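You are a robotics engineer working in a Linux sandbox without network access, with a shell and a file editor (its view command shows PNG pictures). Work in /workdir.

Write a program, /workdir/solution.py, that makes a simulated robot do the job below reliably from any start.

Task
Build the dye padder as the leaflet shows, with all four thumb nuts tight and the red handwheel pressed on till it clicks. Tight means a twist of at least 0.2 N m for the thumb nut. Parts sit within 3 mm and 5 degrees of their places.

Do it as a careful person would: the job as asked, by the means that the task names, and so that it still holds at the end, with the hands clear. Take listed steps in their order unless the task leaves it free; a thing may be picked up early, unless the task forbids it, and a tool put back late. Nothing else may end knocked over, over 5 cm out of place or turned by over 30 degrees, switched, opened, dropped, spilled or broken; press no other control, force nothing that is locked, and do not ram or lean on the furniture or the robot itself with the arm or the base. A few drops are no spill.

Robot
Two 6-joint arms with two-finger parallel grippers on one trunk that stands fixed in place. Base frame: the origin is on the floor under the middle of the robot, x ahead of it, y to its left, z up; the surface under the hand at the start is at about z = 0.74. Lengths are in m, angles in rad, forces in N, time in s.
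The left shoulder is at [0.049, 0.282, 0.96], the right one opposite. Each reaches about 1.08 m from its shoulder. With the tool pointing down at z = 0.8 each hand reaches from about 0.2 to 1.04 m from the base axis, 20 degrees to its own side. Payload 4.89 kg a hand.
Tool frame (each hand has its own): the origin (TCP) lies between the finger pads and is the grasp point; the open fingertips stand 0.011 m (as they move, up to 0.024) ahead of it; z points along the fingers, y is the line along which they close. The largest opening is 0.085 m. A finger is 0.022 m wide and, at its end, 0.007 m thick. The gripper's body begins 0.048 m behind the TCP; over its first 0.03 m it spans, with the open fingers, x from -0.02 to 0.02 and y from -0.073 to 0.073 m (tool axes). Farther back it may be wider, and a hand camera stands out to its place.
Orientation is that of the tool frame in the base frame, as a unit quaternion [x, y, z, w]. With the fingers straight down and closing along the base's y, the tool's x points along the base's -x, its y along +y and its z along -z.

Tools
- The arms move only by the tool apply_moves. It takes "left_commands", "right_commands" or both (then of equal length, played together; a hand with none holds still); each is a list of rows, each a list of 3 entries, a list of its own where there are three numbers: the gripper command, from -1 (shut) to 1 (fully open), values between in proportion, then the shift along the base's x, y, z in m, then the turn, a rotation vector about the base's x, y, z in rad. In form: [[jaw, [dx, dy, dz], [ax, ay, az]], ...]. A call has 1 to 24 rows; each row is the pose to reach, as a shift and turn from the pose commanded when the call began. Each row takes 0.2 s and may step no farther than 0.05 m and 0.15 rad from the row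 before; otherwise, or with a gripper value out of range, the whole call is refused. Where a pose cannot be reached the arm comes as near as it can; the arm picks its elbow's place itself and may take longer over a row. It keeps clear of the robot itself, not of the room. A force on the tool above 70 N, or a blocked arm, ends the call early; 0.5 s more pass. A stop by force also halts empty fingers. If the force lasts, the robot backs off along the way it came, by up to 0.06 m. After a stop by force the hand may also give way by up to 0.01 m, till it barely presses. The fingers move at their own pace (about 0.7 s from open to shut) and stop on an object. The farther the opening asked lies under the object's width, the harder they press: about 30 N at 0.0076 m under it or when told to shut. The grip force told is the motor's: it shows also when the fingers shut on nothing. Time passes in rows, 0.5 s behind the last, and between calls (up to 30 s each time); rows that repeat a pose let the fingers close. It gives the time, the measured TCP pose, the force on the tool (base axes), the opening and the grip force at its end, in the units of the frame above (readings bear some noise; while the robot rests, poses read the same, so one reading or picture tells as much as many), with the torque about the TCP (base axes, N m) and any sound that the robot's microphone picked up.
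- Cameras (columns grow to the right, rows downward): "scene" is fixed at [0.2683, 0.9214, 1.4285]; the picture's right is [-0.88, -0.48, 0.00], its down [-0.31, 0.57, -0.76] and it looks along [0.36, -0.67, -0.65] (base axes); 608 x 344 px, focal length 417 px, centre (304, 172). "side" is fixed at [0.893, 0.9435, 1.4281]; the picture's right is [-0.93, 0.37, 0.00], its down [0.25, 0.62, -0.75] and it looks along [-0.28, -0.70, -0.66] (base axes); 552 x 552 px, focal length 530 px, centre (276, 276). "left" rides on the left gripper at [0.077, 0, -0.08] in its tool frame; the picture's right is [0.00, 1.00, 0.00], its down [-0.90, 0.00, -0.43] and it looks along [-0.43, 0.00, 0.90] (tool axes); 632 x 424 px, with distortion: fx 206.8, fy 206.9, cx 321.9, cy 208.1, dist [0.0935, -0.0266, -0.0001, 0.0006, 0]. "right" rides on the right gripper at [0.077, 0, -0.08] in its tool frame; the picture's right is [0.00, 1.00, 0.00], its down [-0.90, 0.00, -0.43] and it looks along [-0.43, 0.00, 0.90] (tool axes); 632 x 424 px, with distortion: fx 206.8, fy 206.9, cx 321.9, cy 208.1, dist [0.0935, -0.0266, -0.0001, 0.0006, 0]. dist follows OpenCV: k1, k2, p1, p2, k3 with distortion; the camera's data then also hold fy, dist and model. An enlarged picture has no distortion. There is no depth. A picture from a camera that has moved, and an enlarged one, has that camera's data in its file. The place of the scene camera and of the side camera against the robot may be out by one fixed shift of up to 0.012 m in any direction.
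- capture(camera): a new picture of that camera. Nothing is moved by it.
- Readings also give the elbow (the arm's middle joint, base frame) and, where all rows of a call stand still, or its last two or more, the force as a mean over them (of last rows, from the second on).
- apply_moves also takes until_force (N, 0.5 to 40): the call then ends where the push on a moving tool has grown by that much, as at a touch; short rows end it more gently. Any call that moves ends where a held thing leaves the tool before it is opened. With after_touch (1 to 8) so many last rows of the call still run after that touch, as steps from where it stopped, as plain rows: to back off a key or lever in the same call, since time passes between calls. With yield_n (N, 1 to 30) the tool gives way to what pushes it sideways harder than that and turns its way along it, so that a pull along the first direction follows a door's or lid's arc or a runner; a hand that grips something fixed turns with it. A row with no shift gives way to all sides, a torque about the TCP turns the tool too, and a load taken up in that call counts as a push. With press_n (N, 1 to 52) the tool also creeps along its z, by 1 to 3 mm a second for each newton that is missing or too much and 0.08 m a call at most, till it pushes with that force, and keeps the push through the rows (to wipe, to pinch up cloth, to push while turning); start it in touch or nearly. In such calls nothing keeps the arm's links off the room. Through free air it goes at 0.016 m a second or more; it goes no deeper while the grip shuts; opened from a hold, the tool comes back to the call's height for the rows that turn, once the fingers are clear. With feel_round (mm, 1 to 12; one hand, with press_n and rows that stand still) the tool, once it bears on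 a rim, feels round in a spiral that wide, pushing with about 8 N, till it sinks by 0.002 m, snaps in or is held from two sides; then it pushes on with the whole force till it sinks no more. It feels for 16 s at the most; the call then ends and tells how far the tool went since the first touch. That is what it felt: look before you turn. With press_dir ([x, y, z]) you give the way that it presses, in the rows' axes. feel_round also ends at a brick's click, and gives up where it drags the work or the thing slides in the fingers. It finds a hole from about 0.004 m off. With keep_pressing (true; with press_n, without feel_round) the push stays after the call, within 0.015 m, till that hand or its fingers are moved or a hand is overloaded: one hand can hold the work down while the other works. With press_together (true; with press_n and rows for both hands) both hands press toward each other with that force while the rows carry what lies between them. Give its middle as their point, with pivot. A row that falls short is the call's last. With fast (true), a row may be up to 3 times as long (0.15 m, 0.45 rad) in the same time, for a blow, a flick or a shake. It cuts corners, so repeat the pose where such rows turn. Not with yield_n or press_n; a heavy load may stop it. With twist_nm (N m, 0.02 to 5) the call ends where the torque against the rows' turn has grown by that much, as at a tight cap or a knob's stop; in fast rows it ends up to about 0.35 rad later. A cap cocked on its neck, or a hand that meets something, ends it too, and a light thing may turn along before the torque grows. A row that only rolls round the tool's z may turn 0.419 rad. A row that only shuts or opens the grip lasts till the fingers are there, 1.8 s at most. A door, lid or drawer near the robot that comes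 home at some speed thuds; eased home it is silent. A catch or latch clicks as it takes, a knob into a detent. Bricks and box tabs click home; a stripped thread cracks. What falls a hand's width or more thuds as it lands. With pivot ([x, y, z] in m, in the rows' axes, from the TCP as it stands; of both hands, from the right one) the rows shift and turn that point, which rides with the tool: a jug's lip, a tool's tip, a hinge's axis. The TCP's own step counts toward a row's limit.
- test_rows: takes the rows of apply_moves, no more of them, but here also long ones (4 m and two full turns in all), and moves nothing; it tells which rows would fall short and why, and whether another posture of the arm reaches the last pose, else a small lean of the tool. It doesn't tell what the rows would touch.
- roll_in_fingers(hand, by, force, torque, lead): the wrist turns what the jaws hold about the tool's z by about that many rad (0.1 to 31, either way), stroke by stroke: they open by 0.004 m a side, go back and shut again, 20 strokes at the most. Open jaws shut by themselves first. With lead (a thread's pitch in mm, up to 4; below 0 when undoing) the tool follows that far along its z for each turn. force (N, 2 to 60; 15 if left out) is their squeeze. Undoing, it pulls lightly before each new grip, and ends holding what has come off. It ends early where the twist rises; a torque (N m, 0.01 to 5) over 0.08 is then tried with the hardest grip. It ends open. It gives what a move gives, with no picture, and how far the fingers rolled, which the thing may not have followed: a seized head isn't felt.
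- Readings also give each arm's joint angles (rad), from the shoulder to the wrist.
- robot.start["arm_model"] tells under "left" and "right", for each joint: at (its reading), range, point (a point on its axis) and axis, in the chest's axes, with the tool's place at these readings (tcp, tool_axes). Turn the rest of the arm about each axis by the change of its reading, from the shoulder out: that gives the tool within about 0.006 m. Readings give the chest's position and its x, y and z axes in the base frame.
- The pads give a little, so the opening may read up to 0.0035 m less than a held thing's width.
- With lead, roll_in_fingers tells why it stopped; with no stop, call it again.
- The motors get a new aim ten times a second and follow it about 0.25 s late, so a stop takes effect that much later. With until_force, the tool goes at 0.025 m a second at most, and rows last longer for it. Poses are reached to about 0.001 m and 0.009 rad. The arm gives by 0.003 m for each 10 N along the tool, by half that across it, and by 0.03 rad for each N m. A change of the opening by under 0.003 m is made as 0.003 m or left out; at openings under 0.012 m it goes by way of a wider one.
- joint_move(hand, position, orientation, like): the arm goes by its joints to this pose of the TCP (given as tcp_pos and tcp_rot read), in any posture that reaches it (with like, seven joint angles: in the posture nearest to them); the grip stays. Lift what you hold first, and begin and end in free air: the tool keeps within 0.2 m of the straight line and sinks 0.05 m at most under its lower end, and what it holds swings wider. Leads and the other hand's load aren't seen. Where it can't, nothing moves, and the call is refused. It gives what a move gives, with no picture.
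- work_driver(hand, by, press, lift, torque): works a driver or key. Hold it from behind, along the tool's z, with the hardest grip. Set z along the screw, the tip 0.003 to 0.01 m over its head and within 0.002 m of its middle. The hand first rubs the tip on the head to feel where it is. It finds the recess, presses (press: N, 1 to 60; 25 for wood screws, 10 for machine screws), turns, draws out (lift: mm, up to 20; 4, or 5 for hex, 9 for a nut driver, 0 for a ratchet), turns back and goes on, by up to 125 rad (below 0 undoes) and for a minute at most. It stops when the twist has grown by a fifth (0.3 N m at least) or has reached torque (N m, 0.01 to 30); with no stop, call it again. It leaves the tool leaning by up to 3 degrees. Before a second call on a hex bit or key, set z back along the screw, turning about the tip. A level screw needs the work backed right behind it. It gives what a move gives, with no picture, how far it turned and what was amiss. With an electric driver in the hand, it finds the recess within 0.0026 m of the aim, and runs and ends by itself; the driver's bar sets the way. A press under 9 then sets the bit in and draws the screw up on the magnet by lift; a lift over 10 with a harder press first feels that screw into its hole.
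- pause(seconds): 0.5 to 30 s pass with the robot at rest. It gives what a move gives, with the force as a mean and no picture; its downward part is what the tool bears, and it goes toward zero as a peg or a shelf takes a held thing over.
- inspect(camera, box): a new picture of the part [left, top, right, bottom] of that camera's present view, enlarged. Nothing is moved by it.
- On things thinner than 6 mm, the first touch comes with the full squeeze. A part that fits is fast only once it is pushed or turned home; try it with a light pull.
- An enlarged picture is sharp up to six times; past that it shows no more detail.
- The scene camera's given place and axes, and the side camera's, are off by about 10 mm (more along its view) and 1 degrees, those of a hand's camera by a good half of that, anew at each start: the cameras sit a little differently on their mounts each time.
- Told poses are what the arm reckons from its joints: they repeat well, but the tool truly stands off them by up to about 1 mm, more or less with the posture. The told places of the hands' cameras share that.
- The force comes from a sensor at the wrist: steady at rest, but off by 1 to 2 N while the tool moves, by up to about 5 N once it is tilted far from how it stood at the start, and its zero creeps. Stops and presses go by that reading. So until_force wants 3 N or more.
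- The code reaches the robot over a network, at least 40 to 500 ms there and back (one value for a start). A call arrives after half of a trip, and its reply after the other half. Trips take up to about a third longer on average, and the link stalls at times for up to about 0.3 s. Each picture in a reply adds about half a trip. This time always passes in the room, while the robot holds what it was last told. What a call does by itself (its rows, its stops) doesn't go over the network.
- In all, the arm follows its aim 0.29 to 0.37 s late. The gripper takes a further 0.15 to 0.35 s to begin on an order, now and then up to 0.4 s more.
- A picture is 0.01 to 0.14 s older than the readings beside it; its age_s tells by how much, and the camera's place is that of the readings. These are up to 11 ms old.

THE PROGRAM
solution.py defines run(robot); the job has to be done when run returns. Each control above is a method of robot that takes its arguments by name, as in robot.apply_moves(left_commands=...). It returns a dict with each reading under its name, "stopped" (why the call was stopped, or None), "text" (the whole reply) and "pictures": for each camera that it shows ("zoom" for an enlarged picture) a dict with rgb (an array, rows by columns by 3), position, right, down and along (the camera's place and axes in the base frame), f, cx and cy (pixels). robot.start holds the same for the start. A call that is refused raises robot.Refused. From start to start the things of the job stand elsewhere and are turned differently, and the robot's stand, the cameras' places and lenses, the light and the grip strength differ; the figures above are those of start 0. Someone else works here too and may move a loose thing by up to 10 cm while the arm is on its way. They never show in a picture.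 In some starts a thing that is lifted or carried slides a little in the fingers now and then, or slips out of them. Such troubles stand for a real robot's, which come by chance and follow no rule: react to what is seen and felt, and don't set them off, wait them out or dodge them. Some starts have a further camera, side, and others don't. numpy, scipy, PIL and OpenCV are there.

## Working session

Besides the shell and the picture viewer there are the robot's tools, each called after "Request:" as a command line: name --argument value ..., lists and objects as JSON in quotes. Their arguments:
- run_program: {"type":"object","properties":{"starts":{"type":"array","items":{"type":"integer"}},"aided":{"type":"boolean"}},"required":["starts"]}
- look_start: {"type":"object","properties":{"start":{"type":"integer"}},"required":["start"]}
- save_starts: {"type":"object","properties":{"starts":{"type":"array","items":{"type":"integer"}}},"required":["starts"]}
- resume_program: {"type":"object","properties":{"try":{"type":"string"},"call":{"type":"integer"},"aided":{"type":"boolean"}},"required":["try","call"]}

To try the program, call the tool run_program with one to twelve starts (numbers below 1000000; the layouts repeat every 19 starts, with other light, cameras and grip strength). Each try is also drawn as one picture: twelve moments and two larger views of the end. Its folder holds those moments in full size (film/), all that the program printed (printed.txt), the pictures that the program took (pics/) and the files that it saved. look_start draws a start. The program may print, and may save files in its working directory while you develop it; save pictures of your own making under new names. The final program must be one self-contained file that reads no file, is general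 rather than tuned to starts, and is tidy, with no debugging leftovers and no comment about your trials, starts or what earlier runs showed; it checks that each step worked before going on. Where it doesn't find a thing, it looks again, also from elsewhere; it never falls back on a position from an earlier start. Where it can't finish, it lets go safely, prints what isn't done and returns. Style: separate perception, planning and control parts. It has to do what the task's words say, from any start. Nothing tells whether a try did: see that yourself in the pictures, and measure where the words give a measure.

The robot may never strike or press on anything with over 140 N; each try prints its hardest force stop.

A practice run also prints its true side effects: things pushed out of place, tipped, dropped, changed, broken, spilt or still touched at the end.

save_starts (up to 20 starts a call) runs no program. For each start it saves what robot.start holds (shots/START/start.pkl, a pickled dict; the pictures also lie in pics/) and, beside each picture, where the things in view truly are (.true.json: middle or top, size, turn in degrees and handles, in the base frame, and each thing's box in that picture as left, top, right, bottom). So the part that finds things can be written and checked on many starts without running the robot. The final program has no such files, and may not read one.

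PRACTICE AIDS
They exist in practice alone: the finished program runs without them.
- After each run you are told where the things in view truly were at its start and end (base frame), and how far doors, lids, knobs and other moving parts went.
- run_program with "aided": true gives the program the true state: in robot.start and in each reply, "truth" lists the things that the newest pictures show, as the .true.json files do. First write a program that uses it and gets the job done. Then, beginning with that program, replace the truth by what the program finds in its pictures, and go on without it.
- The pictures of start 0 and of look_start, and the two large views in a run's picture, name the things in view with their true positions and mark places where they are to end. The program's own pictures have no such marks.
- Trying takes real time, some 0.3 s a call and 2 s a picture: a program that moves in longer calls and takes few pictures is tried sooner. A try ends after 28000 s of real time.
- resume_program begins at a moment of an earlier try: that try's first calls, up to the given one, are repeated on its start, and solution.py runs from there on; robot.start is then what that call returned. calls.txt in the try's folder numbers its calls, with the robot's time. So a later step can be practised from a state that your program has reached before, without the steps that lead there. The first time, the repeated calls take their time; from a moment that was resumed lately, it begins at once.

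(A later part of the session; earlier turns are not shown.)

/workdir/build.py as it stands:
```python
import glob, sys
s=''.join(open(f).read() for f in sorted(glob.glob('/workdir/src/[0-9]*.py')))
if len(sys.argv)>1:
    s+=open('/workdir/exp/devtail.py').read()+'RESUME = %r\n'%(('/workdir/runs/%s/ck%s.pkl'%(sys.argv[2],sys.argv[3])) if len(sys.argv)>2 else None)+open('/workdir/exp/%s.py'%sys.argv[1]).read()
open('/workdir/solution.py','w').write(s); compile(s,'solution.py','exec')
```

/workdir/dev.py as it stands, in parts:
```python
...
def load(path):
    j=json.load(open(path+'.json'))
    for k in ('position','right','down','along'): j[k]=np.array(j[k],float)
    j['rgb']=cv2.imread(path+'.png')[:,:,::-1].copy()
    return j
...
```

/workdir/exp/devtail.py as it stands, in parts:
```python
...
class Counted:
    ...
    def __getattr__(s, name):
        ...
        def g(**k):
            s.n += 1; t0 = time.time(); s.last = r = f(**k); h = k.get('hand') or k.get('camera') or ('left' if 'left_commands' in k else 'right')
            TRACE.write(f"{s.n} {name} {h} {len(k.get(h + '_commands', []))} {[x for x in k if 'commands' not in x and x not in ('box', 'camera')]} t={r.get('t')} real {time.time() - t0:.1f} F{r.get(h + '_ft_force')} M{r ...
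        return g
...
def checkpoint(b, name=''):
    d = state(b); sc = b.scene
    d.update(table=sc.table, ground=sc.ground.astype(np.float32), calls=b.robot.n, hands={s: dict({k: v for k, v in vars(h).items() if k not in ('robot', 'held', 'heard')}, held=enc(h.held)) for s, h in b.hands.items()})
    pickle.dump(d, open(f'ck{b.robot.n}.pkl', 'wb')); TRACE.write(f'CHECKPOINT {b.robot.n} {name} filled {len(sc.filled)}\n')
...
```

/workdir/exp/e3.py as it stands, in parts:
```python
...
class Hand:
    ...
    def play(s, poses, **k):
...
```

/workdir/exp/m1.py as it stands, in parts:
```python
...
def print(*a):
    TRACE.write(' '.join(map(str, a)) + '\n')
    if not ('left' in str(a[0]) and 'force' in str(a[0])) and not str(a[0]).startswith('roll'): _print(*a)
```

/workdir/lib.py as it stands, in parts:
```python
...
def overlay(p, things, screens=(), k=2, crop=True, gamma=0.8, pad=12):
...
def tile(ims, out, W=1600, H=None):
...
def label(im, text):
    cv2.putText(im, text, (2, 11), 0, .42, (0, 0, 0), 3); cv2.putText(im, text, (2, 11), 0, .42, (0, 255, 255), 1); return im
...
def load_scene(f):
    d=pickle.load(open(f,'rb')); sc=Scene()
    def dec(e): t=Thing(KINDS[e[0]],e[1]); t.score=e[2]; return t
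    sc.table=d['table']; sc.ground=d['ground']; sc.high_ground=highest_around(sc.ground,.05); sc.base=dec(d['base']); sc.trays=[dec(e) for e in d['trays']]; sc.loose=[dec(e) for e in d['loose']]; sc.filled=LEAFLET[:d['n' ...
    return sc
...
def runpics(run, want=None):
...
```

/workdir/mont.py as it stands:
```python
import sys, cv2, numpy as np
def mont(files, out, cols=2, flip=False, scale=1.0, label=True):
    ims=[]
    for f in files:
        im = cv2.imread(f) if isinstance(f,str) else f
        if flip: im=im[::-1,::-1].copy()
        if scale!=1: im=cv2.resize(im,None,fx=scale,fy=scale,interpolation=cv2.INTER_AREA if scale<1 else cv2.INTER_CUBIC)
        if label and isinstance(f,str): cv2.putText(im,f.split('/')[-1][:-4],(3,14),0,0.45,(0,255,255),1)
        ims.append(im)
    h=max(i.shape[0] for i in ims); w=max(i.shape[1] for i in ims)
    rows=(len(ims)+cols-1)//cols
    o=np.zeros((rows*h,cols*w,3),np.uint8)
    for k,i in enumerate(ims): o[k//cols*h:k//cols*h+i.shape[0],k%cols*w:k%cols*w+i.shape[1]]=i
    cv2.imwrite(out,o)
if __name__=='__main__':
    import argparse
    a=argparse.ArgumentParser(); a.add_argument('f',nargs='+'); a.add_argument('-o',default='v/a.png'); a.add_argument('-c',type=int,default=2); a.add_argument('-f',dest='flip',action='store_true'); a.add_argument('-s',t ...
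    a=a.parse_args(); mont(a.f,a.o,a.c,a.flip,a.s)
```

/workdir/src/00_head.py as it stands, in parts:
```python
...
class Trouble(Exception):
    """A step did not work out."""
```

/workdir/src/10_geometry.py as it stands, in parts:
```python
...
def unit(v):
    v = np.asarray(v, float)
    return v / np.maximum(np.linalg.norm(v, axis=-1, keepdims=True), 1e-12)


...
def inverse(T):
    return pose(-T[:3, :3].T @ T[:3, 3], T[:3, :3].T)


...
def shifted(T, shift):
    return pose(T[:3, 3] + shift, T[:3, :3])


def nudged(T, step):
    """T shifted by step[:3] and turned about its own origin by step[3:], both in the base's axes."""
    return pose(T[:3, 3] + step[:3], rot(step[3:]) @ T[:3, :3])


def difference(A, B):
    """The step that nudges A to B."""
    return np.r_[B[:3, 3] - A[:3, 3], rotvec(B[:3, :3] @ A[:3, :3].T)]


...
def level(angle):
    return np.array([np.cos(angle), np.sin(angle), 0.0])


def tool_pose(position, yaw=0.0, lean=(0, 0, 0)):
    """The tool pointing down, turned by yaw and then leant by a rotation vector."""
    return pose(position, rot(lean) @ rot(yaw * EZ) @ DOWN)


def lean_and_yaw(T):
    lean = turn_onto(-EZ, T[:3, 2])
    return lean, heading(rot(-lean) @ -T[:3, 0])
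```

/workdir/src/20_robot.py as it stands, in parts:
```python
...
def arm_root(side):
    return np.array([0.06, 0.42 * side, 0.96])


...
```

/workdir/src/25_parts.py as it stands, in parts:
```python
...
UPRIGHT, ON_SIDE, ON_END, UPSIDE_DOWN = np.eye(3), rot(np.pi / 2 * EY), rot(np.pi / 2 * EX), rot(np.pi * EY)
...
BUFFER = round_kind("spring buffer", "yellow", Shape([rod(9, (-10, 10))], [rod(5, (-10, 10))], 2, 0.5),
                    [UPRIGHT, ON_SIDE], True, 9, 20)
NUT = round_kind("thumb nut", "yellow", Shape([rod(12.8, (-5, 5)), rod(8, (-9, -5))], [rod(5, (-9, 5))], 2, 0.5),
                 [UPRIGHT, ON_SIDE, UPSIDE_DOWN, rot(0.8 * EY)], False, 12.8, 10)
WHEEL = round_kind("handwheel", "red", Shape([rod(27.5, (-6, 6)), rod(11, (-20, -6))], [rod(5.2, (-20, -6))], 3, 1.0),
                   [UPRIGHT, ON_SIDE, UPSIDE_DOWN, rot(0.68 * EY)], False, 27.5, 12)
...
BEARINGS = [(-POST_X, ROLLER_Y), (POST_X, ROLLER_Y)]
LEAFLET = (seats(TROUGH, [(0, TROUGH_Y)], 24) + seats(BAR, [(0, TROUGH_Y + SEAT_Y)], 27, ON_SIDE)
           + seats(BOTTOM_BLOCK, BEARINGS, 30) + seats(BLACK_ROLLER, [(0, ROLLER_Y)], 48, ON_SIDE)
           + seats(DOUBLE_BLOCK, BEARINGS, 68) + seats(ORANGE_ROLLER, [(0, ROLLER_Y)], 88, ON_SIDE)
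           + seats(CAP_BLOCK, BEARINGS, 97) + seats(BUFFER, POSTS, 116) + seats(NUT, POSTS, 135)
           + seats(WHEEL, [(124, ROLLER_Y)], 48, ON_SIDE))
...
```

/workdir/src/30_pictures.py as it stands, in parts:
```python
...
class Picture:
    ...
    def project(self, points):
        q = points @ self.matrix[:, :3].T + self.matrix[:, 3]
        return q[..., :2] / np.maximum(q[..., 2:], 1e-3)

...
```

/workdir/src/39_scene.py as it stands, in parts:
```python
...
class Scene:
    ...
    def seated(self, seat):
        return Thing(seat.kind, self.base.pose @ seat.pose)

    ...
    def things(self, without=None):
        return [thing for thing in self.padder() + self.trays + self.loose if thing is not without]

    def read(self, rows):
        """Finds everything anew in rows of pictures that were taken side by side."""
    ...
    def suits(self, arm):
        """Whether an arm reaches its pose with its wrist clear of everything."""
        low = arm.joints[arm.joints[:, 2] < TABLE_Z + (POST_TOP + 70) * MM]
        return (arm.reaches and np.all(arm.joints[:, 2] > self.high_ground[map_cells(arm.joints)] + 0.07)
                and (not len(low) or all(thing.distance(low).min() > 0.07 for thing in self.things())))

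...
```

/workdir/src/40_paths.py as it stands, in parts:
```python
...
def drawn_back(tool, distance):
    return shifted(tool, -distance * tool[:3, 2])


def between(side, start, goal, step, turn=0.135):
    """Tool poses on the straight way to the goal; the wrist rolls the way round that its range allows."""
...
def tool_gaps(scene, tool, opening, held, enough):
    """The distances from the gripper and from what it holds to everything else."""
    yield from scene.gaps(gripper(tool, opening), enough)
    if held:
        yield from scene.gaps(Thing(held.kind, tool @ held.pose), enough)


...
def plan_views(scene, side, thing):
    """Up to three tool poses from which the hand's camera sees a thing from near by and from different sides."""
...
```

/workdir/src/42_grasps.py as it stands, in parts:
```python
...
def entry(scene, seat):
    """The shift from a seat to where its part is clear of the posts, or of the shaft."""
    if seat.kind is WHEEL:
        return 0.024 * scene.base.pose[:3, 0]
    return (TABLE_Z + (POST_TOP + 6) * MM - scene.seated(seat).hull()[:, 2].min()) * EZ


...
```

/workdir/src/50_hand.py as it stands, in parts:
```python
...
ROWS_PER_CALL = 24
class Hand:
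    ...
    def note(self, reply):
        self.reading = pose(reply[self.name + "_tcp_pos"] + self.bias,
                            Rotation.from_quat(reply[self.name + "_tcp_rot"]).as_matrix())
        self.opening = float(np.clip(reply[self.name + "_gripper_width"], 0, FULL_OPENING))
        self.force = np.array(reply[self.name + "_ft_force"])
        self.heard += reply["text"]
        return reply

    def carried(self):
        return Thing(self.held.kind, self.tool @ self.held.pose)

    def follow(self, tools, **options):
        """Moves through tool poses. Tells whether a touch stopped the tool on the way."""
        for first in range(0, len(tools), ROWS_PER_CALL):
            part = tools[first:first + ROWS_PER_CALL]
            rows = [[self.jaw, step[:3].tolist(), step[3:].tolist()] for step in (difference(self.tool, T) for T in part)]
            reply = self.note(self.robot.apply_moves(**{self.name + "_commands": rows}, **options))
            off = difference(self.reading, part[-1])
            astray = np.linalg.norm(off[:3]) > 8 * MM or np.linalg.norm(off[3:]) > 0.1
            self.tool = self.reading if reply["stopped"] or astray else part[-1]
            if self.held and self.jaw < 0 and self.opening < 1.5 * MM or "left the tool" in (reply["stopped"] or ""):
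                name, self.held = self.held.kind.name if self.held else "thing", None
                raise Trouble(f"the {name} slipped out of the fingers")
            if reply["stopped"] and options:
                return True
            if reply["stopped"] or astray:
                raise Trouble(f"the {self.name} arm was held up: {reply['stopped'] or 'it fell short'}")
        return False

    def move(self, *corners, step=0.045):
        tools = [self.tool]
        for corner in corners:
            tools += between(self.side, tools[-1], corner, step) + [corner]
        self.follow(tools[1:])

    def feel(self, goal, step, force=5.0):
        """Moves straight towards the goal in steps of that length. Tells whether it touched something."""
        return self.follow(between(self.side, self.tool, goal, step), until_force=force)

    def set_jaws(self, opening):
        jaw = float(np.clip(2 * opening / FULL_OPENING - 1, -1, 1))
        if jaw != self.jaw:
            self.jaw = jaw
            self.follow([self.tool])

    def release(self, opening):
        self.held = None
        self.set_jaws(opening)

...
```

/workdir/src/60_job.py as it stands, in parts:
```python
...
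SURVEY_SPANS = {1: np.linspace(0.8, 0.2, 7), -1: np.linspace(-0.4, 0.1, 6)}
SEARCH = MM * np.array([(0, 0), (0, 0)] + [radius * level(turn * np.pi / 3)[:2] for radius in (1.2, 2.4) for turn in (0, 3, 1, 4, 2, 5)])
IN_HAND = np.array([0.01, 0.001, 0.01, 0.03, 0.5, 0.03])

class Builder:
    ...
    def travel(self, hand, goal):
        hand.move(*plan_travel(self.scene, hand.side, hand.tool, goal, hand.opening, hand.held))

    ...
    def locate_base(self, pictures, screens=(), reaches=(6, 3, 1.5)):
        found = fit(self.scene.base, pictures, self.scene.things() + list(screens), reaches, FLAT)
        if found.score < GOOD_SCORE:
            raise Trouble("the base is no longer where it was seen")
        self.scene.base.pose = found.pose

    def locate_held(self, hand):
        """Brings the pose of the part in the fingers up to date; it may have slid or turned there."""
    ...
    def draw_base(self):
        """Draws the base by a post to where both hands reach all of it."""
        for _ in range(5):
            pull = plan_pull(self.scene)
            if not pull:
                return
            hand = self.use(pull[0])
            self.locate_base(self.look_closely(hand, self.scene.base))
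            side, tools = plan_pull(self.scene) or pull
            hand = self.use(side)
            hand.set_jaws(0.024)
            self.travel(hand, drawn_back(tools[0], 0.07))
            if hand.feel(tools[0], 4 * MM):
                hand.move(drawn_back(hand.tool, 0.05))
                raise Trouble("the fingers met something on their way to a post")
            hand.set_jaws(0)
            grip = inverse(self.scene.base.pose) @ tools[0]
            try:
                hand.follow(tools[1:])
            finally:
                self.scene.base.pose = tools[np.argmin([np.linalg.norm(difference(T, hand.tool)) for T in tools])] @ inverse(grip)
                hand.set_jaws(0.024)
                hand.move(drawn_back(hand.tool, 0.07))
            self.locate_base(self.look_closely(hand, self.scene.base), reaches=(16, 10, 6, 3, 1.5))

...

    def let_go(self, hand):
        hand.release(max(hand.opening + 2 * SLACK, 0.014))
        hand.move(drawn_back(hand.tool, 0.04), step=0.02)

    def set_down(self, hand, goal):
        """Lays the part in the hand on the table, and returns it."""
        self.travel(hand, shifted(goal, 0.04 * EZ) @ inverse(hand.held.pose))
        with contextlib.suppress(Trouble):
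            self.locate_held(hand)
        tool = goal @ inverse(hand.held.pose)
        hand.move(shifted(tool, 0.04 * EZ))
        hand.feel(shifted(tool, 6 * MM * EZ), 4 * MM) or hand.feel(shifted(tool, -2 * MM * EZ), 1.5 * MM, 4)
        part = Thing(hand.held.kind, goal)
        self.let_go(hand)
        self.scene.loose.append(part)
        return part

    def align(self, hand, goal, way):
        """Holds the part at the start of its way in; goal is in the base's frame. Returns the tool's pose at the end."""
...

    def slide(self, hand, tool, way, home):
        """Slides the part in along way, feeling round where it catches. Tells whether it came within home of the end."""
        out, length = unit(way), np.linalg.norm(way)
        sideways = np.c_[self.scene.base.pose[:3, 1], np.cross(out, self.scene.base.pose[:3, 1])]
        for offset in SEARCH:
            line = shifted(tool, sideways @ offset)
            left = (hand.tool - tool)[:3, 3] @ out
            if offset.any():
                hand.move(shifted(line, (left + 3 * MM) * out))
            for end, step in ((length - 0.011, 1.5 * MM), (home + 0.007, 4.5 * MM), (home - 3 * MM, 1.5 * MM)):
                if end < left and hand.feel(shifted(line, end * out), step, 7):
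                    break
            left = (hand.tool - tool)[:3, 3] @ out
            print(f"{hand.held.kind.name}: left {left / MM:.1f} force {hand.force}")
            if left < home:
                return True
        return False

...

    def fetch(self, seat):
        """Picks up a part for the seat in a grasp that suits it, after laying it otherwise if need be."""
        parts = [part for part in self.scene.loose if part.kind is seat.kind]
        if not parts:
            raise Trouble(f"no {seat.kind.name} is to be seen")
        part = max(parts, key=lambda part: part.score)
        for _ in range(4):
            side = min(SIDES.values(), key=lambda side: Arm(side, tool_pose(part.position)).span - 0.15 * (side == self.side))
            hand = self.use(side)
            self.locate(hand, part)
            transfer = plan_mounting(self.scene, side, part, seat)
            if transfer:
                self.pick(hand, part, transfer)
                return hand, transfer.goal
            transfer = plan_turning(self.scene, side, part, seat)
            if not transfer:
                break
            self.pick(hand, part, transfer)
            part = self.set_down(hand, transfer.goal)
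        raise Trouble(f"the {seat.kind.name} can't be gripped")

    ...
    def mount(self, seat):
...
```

View /workdir/v/a.png

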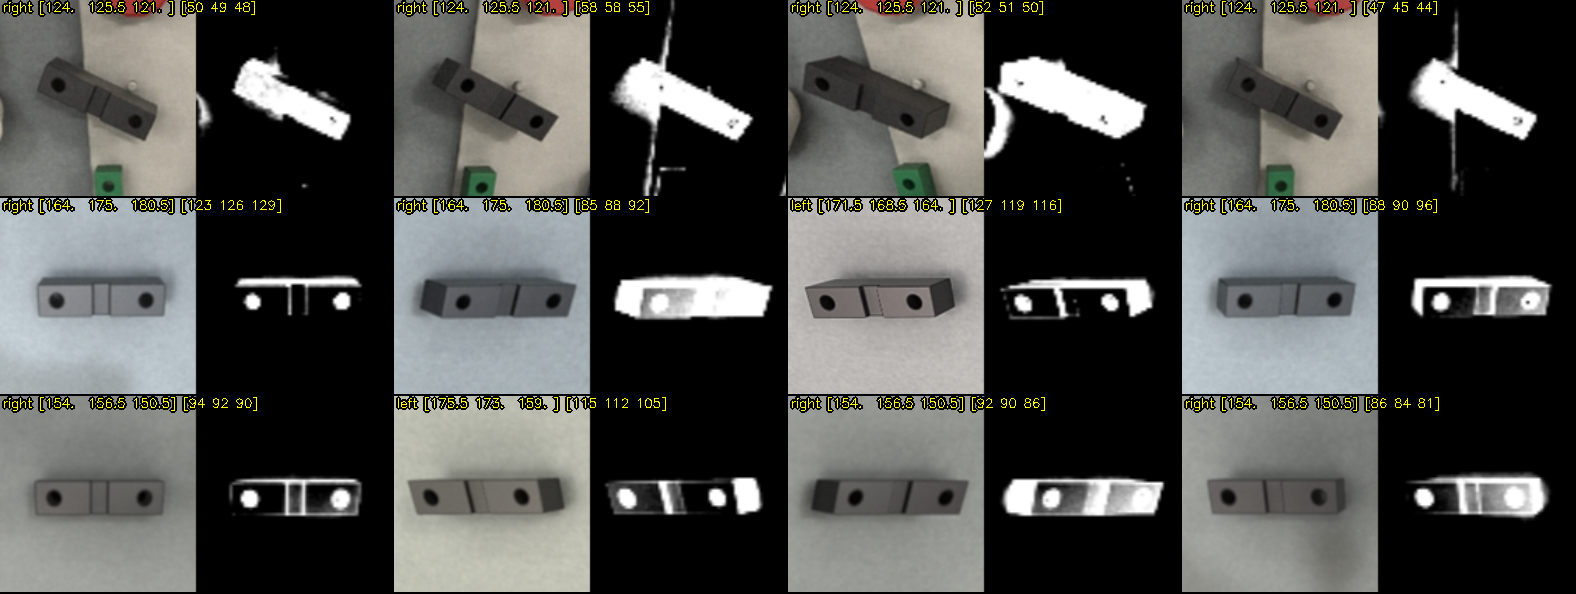

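```bash
cd /workdir; cat > t20.py <<'E'
from lib import *
run=sys.argv[1]; calls=list(map(int,sys.argv[2:]))
P=runpics(run,lambda d: d['call'] in calls)
ims=[]
for p in P:
    sc=p.scene
    th=[p.carried] if p.held else []
    if p.held: th=[fit(p.carried,[p],(),(4,2,1),IN_HAND,p.tool[:3,:3])]
    ims.append(label(overlay(p,th+sc.things(),sc.things()*0,k=1,crop=False),f'{p.call} {p.tags[2]}'))
    print(p.call,p.tool[:3,3],np.degrees(lean_and_yaw(p.tool)[0]),p.opening, p.held and inverse(p.held.pose)[:3,3]*1000)
tile(ims,'v/a.png',1900)
E
python t20.py 013_start5 634 642 643; grep -E "^(86[3-9]|870) " runs/013_start5/trace.txt | cut -c1-170; for k in "dip bar" "black roller" "orange roller"; do grep -B1 "^$k: left" runs/013_start5/trace.txt | head -1 | cut -c1-130; done
```

```text
634 [0.69 0.07 0.83] [-0.14 -0.1   0.  ] 0.0853 None
642 [0.49 0.26 0.93] [ 0.25  0.25 -0.  ] 0.0143 [-0.   0.  20.9]
643 [0.49 0.26 0.93] [ 0.24  0.24 -0.  ] 0.0143 [-0.   0.  20.9]
863 apply_moves right 1 [] t=1232.6 real 5.4 F[0.3, 0.4, -0.2] M[-0.06, 0.05, 0.0] w0.026  []
864 apply_moves right 11 [] t=1235.6 real 3.2 F[-1.0, -5.7, 0.9] M[0.63, 0.05, 0.59] w0.026  []
865 apply_moves right 14 ['until_force'] t=1239.1 real 3.9 F[-1.5, -6.3, 0.8] M[0.66, -0.02, 0.66] w0.026  []
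866 apply_moves right 1 [] t=1240.5 real 2.3 F[-1.9, -6.3, 1.2] M[0.66, -0.05, 0.65] w0.0139  []
867 apply_moves right 1 [] t=1241.8 real 2.1 F[-1.5, -6.4, 0.5] M[0.67, -0.05, 0.66] w0.026  []
868 apply_moves right 2 [] t=1243.0 real 1.3 F[-1.3, -5.9, 0.5] M[0.65, -0.02, 0.6] w0.026  []
869 apply_moves right 24 [] t=1248.6 real 5.6 F[0.7, 0.2, 0.2] M[-0.02, 0.1, 0.0] w0.026  []
870 apply_moves right 2 [] t=1249.7 real 1.3 F[0.6, 0.4, -0.1] M[-0.05, 0.09, 0.0] w0.026  []
182 apply_moves left 7 ['until_force'] t=279.5 real 4.3 F[0.0, 0.6, 0.9] M[-0.05, -0.03, -0.02] w0.0121 stopped in row 7 (left han
265 apply_moves left 7 ['until_force'] t=428.1 real 4.3 F[0.3, -0.2, -0.7] M[0.07, -0.15, -0.05] w0.0397  []
374 apply_moves left 7 ['until_force'] t=606.5 real 4.4 F[-0.2, -0.1, -1.6] M[0.05, -0.2, -0.04] w0.0391 stopped in row 6 (left ha
```

View /workdir/v/a.png

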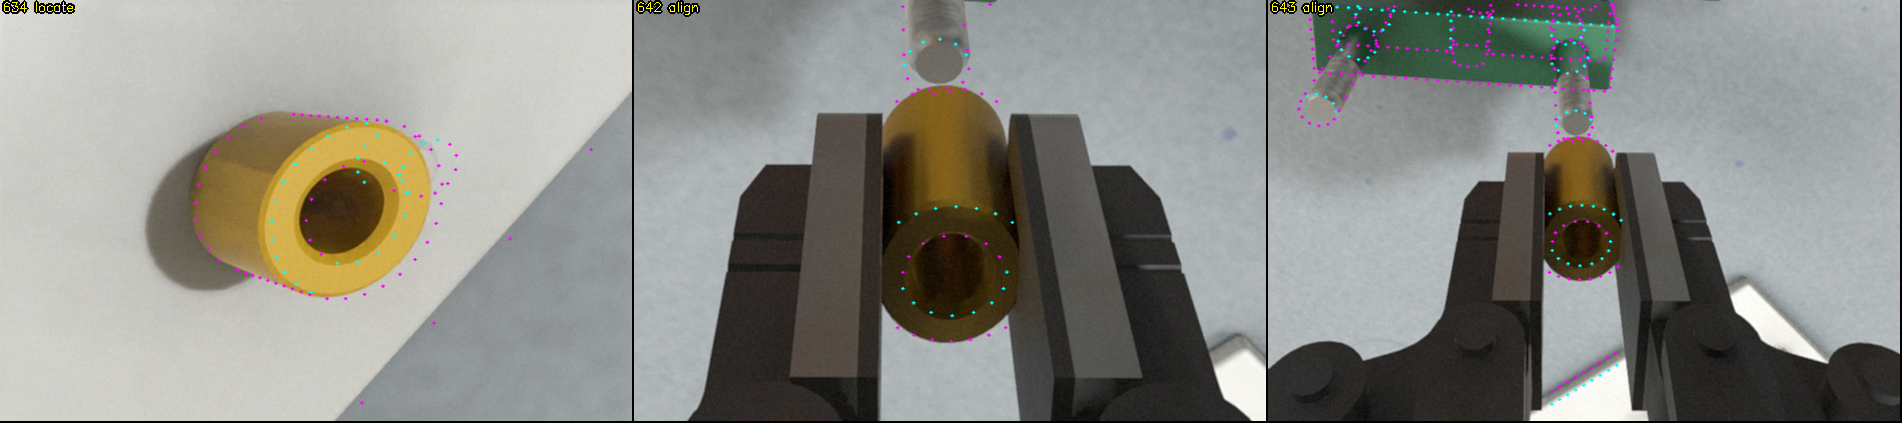

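View /workdir/runs/013_start5/film.png

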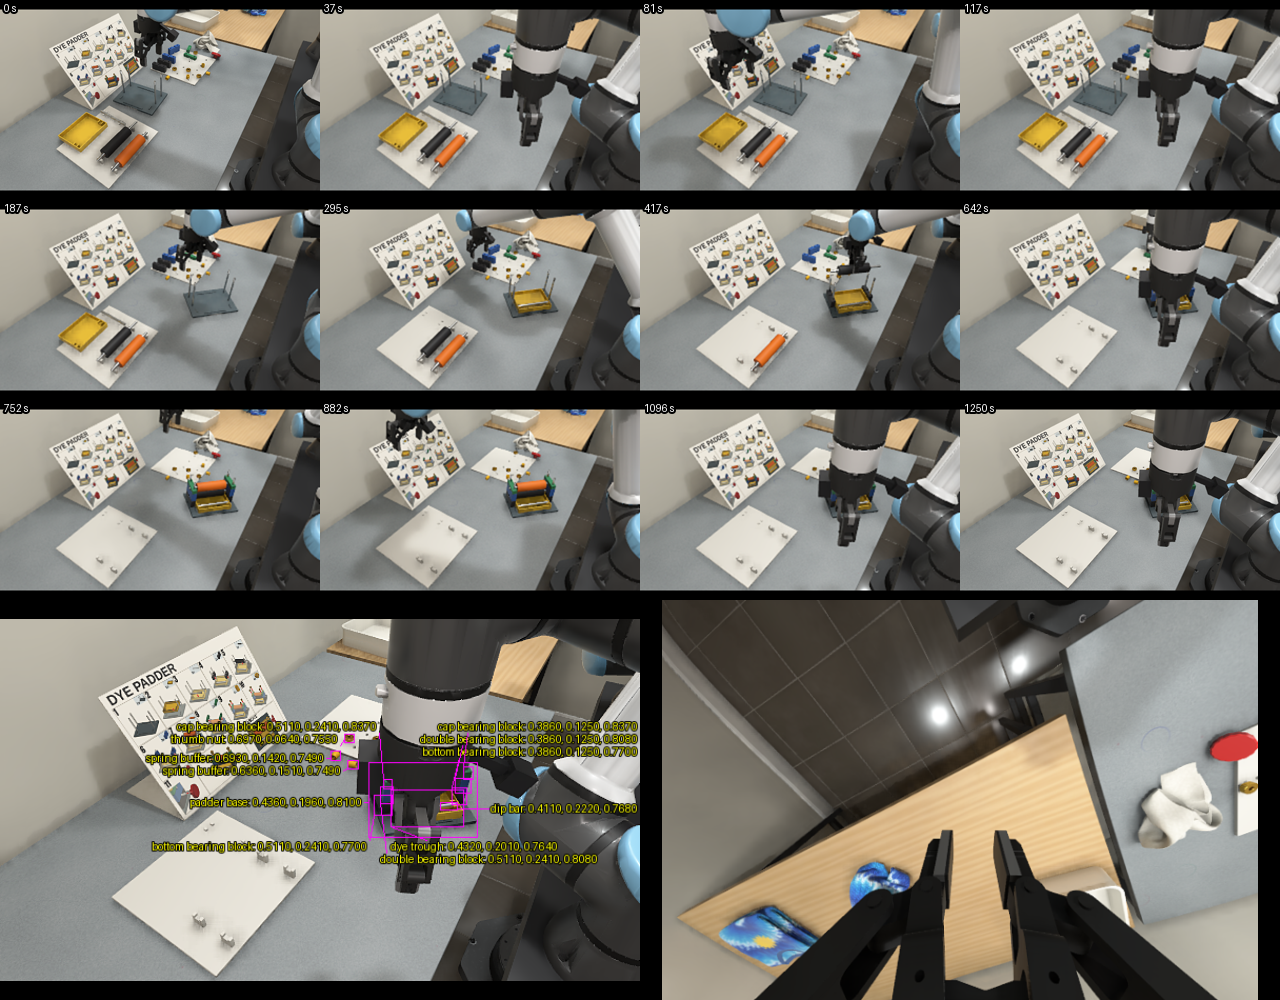

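```bash
cd /workdir; cat >> lib.py <<'E'
def load_ck(run, n):
    f=f'/workdir/runs/{run}/ck{n}.pkl'; d=pickle.load(open(f,'rb')); return load_scene(f), d['hands']
def show(T): return f"{T[:3,3]} lean {np.degrees(lean_and_yaw(T)[0][:2])} yaw {np.degrees(lean_and_yaw(T)[1]):.0f}"
E
cat > t21.py <<'E'
from lib import *
sc,H=load_ck('013_start0',217); T=H['right']['tool']; print(show(T)); a=Arm(-1,T); print(a.span,a.roll,a.heading)
for t in plan_views(sc,-1,sc.seated(LEAFLET[2])): a=Arm(-1,t); print(show(t),a.span,a.roll,a.heading)
print(show(H['left']['tool']))
sc,H=load_ck('013_start0',346); T=H['right']['tool']; print(show(T),H['right']['opening']); a=Arm(-1,T); print(a.span,a.roll,a.heading,a.reaches,sc.suits(a)); print(np.array(list(tool_gaps(sc,T,FULL_OPENING,None,.018)))*1000)
for up in (0.02,.04,.06,.08,.1,.15,.2): t=shifted(T,up*EZ); print(up,sc.suits(Arm(-1,t)),Arm(-1,t).span,min(tool_gaps(sc,t,FULL_OPENING,None,.018))*1000)
E
python t21.py; grep -h -B6 -A3 "no longer where" runs/013_start3/trace.txt | grep -E "locate |inspect|TROUBLE" | cut -c1-150 | head;  grep -h -B14 "no longer where" runs/013_start2/trace.txt | grep -E "refind|locate|TROUBLE" | cut -c1-150 | head -5
```

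```text
169 inspect left 0 [] t=None real 1.1 FNone MNone wNone  []
171 inspect left 0 [] t=None real 1.0 FNone MNone wNone  []
173 inspect left 0 [] t=None real 1.0 FNone MNone wNone  []
TROUBLE 173 the dip bar is no longer where it was seen
175 inspect left 0 [] t=None real 1.4 FNone MNone wNone  []
547 inspect right 0 [] t=None real 1.0 FNone MNone wNone  []
549 inspect right 0 [] t=None real 0.9 FNone MNone wNone  []
551 inspect right 0 [] t=None real 1.0 FNone MNone wNone  []
TROUBLE 551 the cap block is no longer where it was seen
TROUBLE 384 the bottom block is no longer where it was seen
    self.locate(hand, part)
  File "solution.py", line 1425, in locateTraceback (most recent call last):
  File "/workdir/t21.py", line 2, in <module>
    sc,H=load_ck('013_start0',217); T=H['right']['tool']; print(show(T)); a=Arm(-1,T); print(a.span,a.roll,a.heading)
                                      ~^^^^^^^^^
KeyError: 'right'
```

```bash
cd /workdir; sed -i "s/H\['right'\]/H[-1]/g; s/H\['left'\]/H[1]/g" t21.py; python t21.py
cat > t22.py <<'E'
from lib import *
ims=[]
for run,lo,hi,k in (('013_start3',168,173,BAR),('013_start3',545,551,CAP_BLOCK),('013_start2',379,384,BOTTOM_BLOCK)):
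    P=runpics(run,lambda d: lo<=d['call']<=hi); sc=P[0].scene
    part=min([t for t in sc.loose if t.kind is k],key=lambda t:np.linalg.norm(P[0].project(t.position)-[316,210]))
    print(part.position,part.score, fit(part,P,sc.things(part),leeway=k.leeway).score)
    ims+=[label(overlay(p,[part],k=1,crop=False),str(p.call)) for p in P]
tile(ims,'v/a.png',1500,H=320)
E
python t22.py
```

```text
[0.3  0.25 0.91] lean [10.08 -7.02] yaw 69
0.5698989978015442 0.1552193465950085 1.0455479922021942
[0.27 0.27 0.91] lean [ 16.36 -11.59] yaw 55 0.5523272104490791 -0.1409510406985985 1.1044169732988574
[0.3  0.16 0.88] lean [ 16.36 -11.59] yaw 55 0.44630473001892423 2.4288411612127226e-16 0.9545005969725509
[0.42 0.16 0.91] lean [ 16.36 -11.59] yaw 55 0.5130481069695028 0.14576592449017323 0.799472487069866
[0.32 0.62 1.08] lean [ 0. -0.] yaw 29
[0.54 0.22 0.82] lean [-1.27 29.61] yaw -178 0.0853
0.7883865505810314 2.5858457811256628 0.6630988755260679 True True
[69.3 18.  18.  18.  18.  18.  18.  18.  18.  18.  18.  18.  18.  18.  18.  18.  18.  18.  18.  18.  18.  18.  18.  18. ]
0.02 True 0.7915960844124297 18.0
0.04 True 0.7952957742733981 18.0
0.06 True 0.7994788154148659 18.0
0.08 False 0.8041376648417798 18.0
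0.1 False 0.8092641050591729 18.0
0.15 False 0.8240666908917673 18.0
0.2 False 0.8415838819377371 18.0
[0.86 0.63 0.75] 0.6222172838415838 0.16495159442727644
[ 0.39 -0.05  0.75] 0.0 0.27625063812352124
[0.38 0.03 0.78] 0.5017221048210597 0.1924030452346992
```

View /workdir/v/a.png

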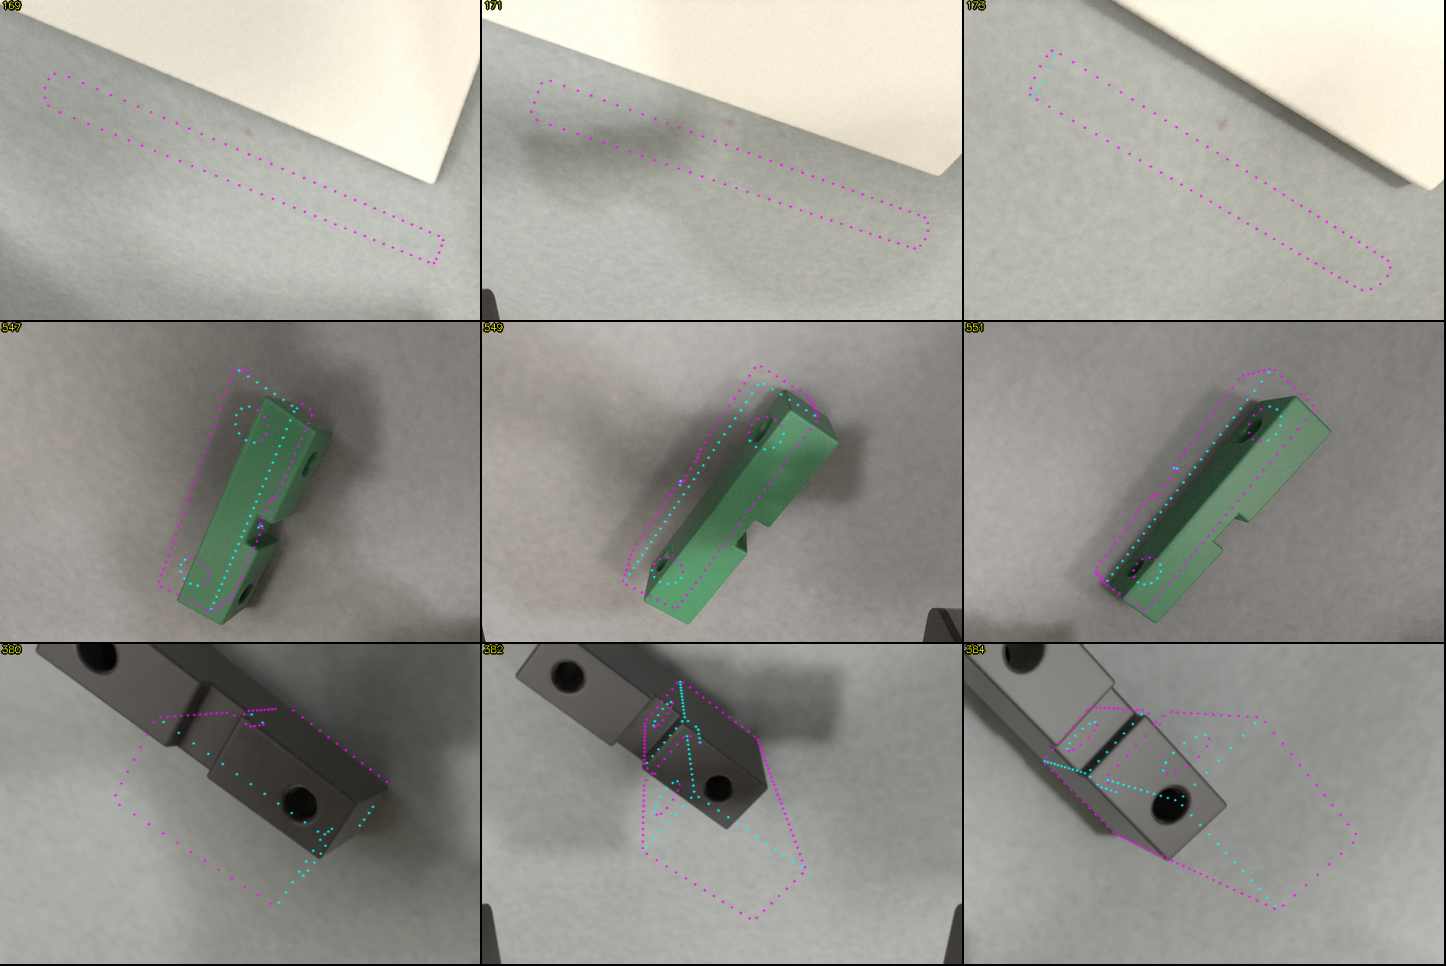

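```bash
cd /workdir; cat > t21.py <<'E'
from lib import *
sc,H=load_ck('013_start0',346); T=H[-1]['tool']; rest = tool_pose((0.32, -0.62, 1.08), -0.5)
def over(end, height, inward): return shifted(end, max(height - end[2, 3], 0) * EZ + inward * unit((arm_root(-1) - end[:3, 3]) * [1, 1, 0]))
for inw in (0,.05,.12):
    top=over(T,1.08,inw); print(inw,[(round(Arm(-1,t).span,3),round(min(tool_gaps(sc,t,FULL_OPENING,None,.018))*1000)) for t in between(-1,T,top,.03)])
print([(round(Arm(-1,t).span,3),round(Arm(-1,t).roll,2),sc.suits(Arm(-1,t))) for t in between(-1,top,rest,.06)])
E
python t21.py; grep -n "def \|test_rows" exp/e2run.py exp/e3.py | head; grep -rh "fall\|short" runs/00[3-7]*/printed.txt | sed -e 's/[0-9.]\+/N/g' | sort | uniq -c | sort -rn | head -8 | cut -c1-400
```

```text
0 [(np.float64(0.793), 18), (np.float64(0.799), 18), (np.float64(0.805), 18), (np.float64(0.813), 18), (np.float64(0.822), 18), (np.float64(0.831), 18), (np.float64(0.841), 18), (np.float64(0.852), 18), (np.float64(0.864), 18)]
0.05 [(np.float64(0.788), 16), (np.float64(0.788), 9), (np.float64(0.789), 18), (np.float64(0.792), 18), (np.float64(0.795), 18), (np.float64(0.8), 18), (np.float64(0.805), 18), (np.float64(0.812), 18), (np.float64(0.819), 18)]
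0.12 [(np.float64(0.781), 10), (np.float64(0.774), 0), (np.float64(0.768), 13), (np.float64(0.764), 18), (np.float64(0.76), 18), (np.float64(0.757), 18), (np.float64(0.756), 18), (np.float64(0.755), 18), (np.float64(0.756), 18), (np.float64(0.758), 18)]
[(np.float64(0.738), np.float64(2.52), True), (np.float64(0.719), np.float64(2.42), True), (np.float64(0.7), np.float64(2.33), True), (np.float64(0.681), np.float64(2.23), True), (np.float64(0.663), np.float64(2.13), True), (np.float64(0.645), np.float64(2.04), True), (np.float64(0.628), np.float64(1.95), True), (np.float64(0.611), np.float64(1.86), True), (np.float64(0.594), np.float64(1.77), True), (np.float64(0.578), np.float64(1.69), True), (np.float64(0.563), np.float64(1.61), True), (np.float64(0.548), np.float64(1.53), True), (np.float64(0.533), np.float64(1.45), True), (np.float64(0.519), np.float64(1.38), True), (np.float64(0.506), np.float64(1.31), True), (np.float64(0.494), np.float64(1.25), True), (np.float64(0.482), np.float64(1.19), True), (np.float64(0.471), np.float64(1.13), True), (np.float64(0.461), np.float64(1.08), True), (np.float64(0.451), np.float64(1.03), True), (np.float64(0.443), np.float64(0.99), True), (np.float64(0.435), np.float64(0.95), True), (np.float64(0.428), np.float64(0.91), True), (np.float64(0.422), np.float64(0.88), True), (np.float64(0.418), np.float64(0.85), True), (np.float64(0.414), np.float64(0.81), True), (np.float64(0.411), np.float64(0.78), True), (np.float64(0.409), np.float64(0.75), True), (np.float64(0.409), np.float64(0.71), True), (np.float64(0.409), np.float64(0.67), True), (np.float64(0.411), np.float64(0.63), True), (np.float64(0.413), np.float64(0.58), True)]
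exp/e2run.py:1:def both(L, Rr, A, B):
exp/e2run.py:10:def run(robot):
exp/e2run.py:33:    def close(h, c, r, tag, d=0.2, vs=((0, 0.43), (0.0, 0.95), (1.3, 0.0))):
exp/e3.py:4:def arm_state(name, T):
exp/e3.py:15:    def __init__(s, robot, name):
exp/e3.py:17:    def take(s, r):
exp/e3.py:21:    def play(s, poses, **k):
exp/e3.py:31:    def path(s, A, B, step=0.045, turn=0.14):
exp/e3.py:37:    def go(s, B): return s.play(s.path(s.aim, B) + [B])
exp/e3.py:38:    def snap(s, box, tag):
      1 N {'stopped': None, 'text': 'left hand would fall short: row N (row N: joint N at its end (N is at the shoulder); short by N m and N rad; no clear posture reaches the last pose from here)', 'left hand would fall short': 'row N (row N: joint N at its end (N is at the shoulder); short by N m and N rad; no clear posture reaches the last pose from here)', 'truth': [{'name': 'padder base', 'cen
```

```bash
cd /workdir; python - <<'E'
import re
def sub(f, a, b):
    s=open(f).read(); assert s.count(a)==1,(f,a,s.count(a)); open(f,'w').write(s.replace(a,b))
H='src/50_hand.py'
s=open(H).read()
i,j=s.index('    def follow('),s.index('    def move(')
s=s[:i]+'''    def play(self, tools, **options):
        """One call of the robot's moves. Returns why it was stopped, if it was."""
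        rows = [[self.jaw, step[:3].tolist(), step[3:].tolist()] for step in (difference(self.tool, T) for T in tools)]
        stopped = self.note(self.robot.apply_moves(**{self.name + "_commands": rows}, **options))["stopped"] or ""
        start, self.tool = self.tool, self.reading
        if "as was asked" in stopped:
            way = unit((tools[-1] - start)[:3, 3])
            self.tool = shifted(start, way * ((self.reading - start)[:3, 3] @ way))
        if self.held and (self.opening < 1.5 * MM or "left the tool" in stopped):
            name, self.held = self.held.kind.name, None
            raise Trouble(f"the {name} slipped out of the fingers")
        return stopped

    def follow(self, tools, **options):
        """Moves through tool poses. Tells whether a touch stopped the tool on the way."""
        for first in range(0, len(tools), ROWS_PER_CALL):
            part = tools[first:first + ROWS_PER_CALL]
            stopped = self.play(part, **options)
            off = difference(self.reading, part[-1])
            if stopped and options:
                return True
            if stopped or np.linalg.norm(off[:3]) > 0.012 or np.linalg.norm(off[3:]) > 0.1:
                raise Trouble(f"the {self.name} arm was held up: {stopped or 'it fell short'}")
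            self.tool = part[-1]
        return False

    def feel_round(self, way, radius):
        """Bears lightly along way and feels round till what is held sinks in."""
        self.play([self.tool] * 2, press_n=8, feel_round=radius / MM, press_dir=way.tolist())

'''+s[j:]
open(H,'w').write(s)
J='src/60_job.py'
sub(J,'self.scene.things() + list(screens), reaches','self.scene.things(self.scene.base) + list(screens), reaches')
sub(J,'''SEARCH = MM * np.array([(0, 0), (0, 0)] + [radius * level(turn * np.pi / 3)[:2] for radius in (1.2, 2.4) for turn in (0, 3, 1, 4, 2, 5)])
''','''TWISTS = (0, 0.022, -0.022, 0.04, -0.04)
''')
sub(J,'''        hand.set_jaws(0)
        if abs(hand.opening - grasp.width + MM) > 3 * MM:''','''        hand.set_jaws(grasp.width - SOFT_GRIP if part.kind is BUFFER else 0)
        if abs(hand.opening - grasp.width + MM) > 3 * MM:''')
sub(J,'IN_HAND = ','SOFT_GRIP = 1.5 * MM\nIN_HAND = ')
sub(J,'''    def let_go(self, hand):
        hand.release(max(hand.opening + 2 * SLACK, 0.014))
        hand.move(drawn_back(hand.tool, 0.04), step=0.02)
''','''    def let_go(self, hand, way):
        hand.release(max(hand.opening + 2 * SLACK, 0.014))
        hand.move(shifted(hand.tool, way), step=0.02)
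''')
sub(J,'''        self.let_go(hand)
        self.scene.loose.append''','''        self.let_go(hand, 0.04 * EZ)
        self.scene.loose.append''')
s=open(J).read()
i,j=s.index('    def slide('),s.index('    def fetch(')
s=s[:i]+'''    def slide(self, hand, goal, way, home):
        """Slides the part in along way, feeling round where it catches. Tells whether it came within home of the goal."""
        out, twists = unit(way), list(TWISTS)

        def left():
            return (hand.carried().position - goal[:3, 3]) @ out

        start, hand.tool = hand.tool, hand.reading
        hand.move(start)
        for _ in range(8):
            for end, step in ((np.linalg.norm(way) - 0.011, 1.5 * MM), (home + 5 * MM, 4.5 * MM), (home - 6 * MM, 1.5 * MM)):
                if end < left() and hand.feel(shifted(hand.tool, (end - left()) * out), step, 6):
                    break
            if home < left() < home + 0.01:
                self.locate_held(hand)
            print(f"{hand.held.kind.name}: left {left() / MM:.1f} force {hand.force}")
            if left() < home:
                return True
            before, line = left(), hand.tool
            hand.feel_round(-out, 2.5 * MM)
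            print(f"{hand.held.kind.name}: left {left() / MM:.1f} force after round")
            if left() > before - 2.5 * MM:
                twists.pop(0)
                if not twists:
                    break
                hand.move(shifted(line, 2 * MM * out))
                turned = nudged(start @ hand.held.pose, np.r_[0, 0, 0, twists[0] * out])
                hand.move(shifted(turned, (hand.carried().position - turned[:3, 3]) @ out * out) @ inverse(hand.held.pose))
        return False

    def insert(self, hand, seat, goal):
        goal, way = inverse(self.scene.base.pose) @ goal, entry(self.scene, seat)
        self.travel(hand, shifted(self.scene.base.pose @ goal, way + 0.01 * unit(way)) @ inverse(hand.held.pose))
        tool = self.align(hand, goal, way)
        if not self.slide(hand, self.scene.base.pose @ goal, way, {NUT: 0.015, WHEEL: 0.008}.get(seat.kind, 0.002)):
            hand.feel(shifted(hand.tool, way + tool[:3, 3] - hand.tool[:3, 3]), 4 * MM, 25)
            raise Trouble(f"the {seat.kind.name} does not go home")
        return tool

'''+s[j:]
s=s.replace('''        self.let_go(hand)
        self.scene.filled''','''        self.let_go(hand, entry(self.scene, seat))
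        self.scene.filled''')
open(J,'w').write(s)
sub('src/25_parts.py','SEAT_Y)], 27, ON_SIDE','SEAT_Y)], 28, ON_SIDE')
sub('exp/devtail.py',"w{r.get(h + '_gripper_width')} ","w{r.get(h + '_gripper_width')} g{r.get(h + '_grasp_force')} p{r.get(h + '_tcp_pos')} ")
sub('exp/devtail.py',"{(r.get('stopped') or '')[:70]} {[l for l in r['text'].split(chr(10)) if 'sound' in l or 'hear' in l]}","{ {k: v for k, v in r.items() if not k.startswith(('left_', 'right_', 'chest', 'left joints', 'right joints')) and k not in ('t', 'text', 'pictures', 'truth') and v and 'as was asked' not in str(v)} or ''} {'TOUCH' * ('as was asked' in (r.get('stopped') or ''))}")
E
cat > exp/m2.py <<'E'
def main(b):
    for n in range(2):
        b.mount(LEAFLET[len(b.scene.filled)]); checkpoint(b)
E
python build.py m2 013_start5 442
```

```text
(no output)
```

Request:
resume_program --try "013_start5" --call 442

```text
start 5: the program ran to its end; ended at 798 s after 62 calls; force stops 0; side effects: none; picture: runs/016_start5/film.png
truly, at the start (base frame, m): padder base middle [0.721, 0.337, 0.81], turned -174.0 degrees; dye trough middle [0.783, 0.626, 0.76], turned -89.0 degrees; dip bar middle [0.738, 0.509, 0.754], turned 89.0 degrees; bottom bearing block middle [0.768, 0.105, 0.766], turned -90.0 degrees; bottom bearing block middle [0.768, 0.055, 0.766], turned -90.0 degrees; double bearing block middle [0.768, 0.005, 0.768], turned -90.0 degrees; double bearing block middle [0.794, -0.096, 0.768], turned 164.0 degrees; cap bearing block middle [0.684, -0.095, 0.757], turned -96.0 degrees; cap bearing block middle [0.731, -0.172, 0.755], turned 17.0 degrees; black roller middle [0.633, 0.59, 0.77], turned 179.0 degrees; orange roller middle [0.566, 0.602, 0.77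], turned 179.0 degrees; spring buffer middle [0.581, -0.047, 0.758], turned 166.0 degrees; spring buffer middle [0.602, 0.091, 0.758], turned -176.0 degrees; spring buffer middle [0.693, 0.142, 0.749], turned 1.0 degrees; spring buffer middle [0.531, -0.005, 0.749], turned 92.0 degrees; thumb nut middle [0.697, 0.064, 0.755], turned 42.0 degrees
truly, at the end (base frame, m): padder base middle [0.436, 0.196, 0.81], turned -137.0 degrees; dye trough middle [0.432, 0.201, 0.764], turned -137.0 degrees; dip bar middle [0.411, 0.222, 0.768], turned 133.0 degrees; bottom bearing block middle [0.511, 0.241, 0.77], turned -137.0 degrees; bottom bearing block middle [0.386, 0.125, 0.77], turned -137.0 degrees; double bearing block middle [0.386, 0.125, 0.808], turned -137.0 degrees; double bearing block middle [0.511, 0.241, 0.808], turned -137.0 degrees; cap bearing block middle [0.386, 0.125, 0.837], turned -137.0 degrees; cap bearing block middle [0.51, 0.241, 0.837], turned 43.0 degrees; black roller middle [0.442, 0.176, 0.788], turned 133.0 degrees; orange roller middle [0.449, 0.184, 0.828], turned 133.0 degrees; spring buffer middle [0.529, 0.22, 0.856], turned -135.0 degrees; spring buffer middle [0.491, 0.262, 0.856], turned -81.0 degrees; spring buffer middle [0.693, 0.142, 0.749], turned 1.0 degrees; spring buffer middle [0.531, -0.005, 0.749], turned 92.0 degrees; thumb nut middle [0.697, 0.064, 0.755], turned 42.0 degrees
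spring buffer: left -4.0 force [-0.2  0.   3.4]
spring buffer: left -4.0 force [2.  0.8 5.6]
calls 504 real 160
```

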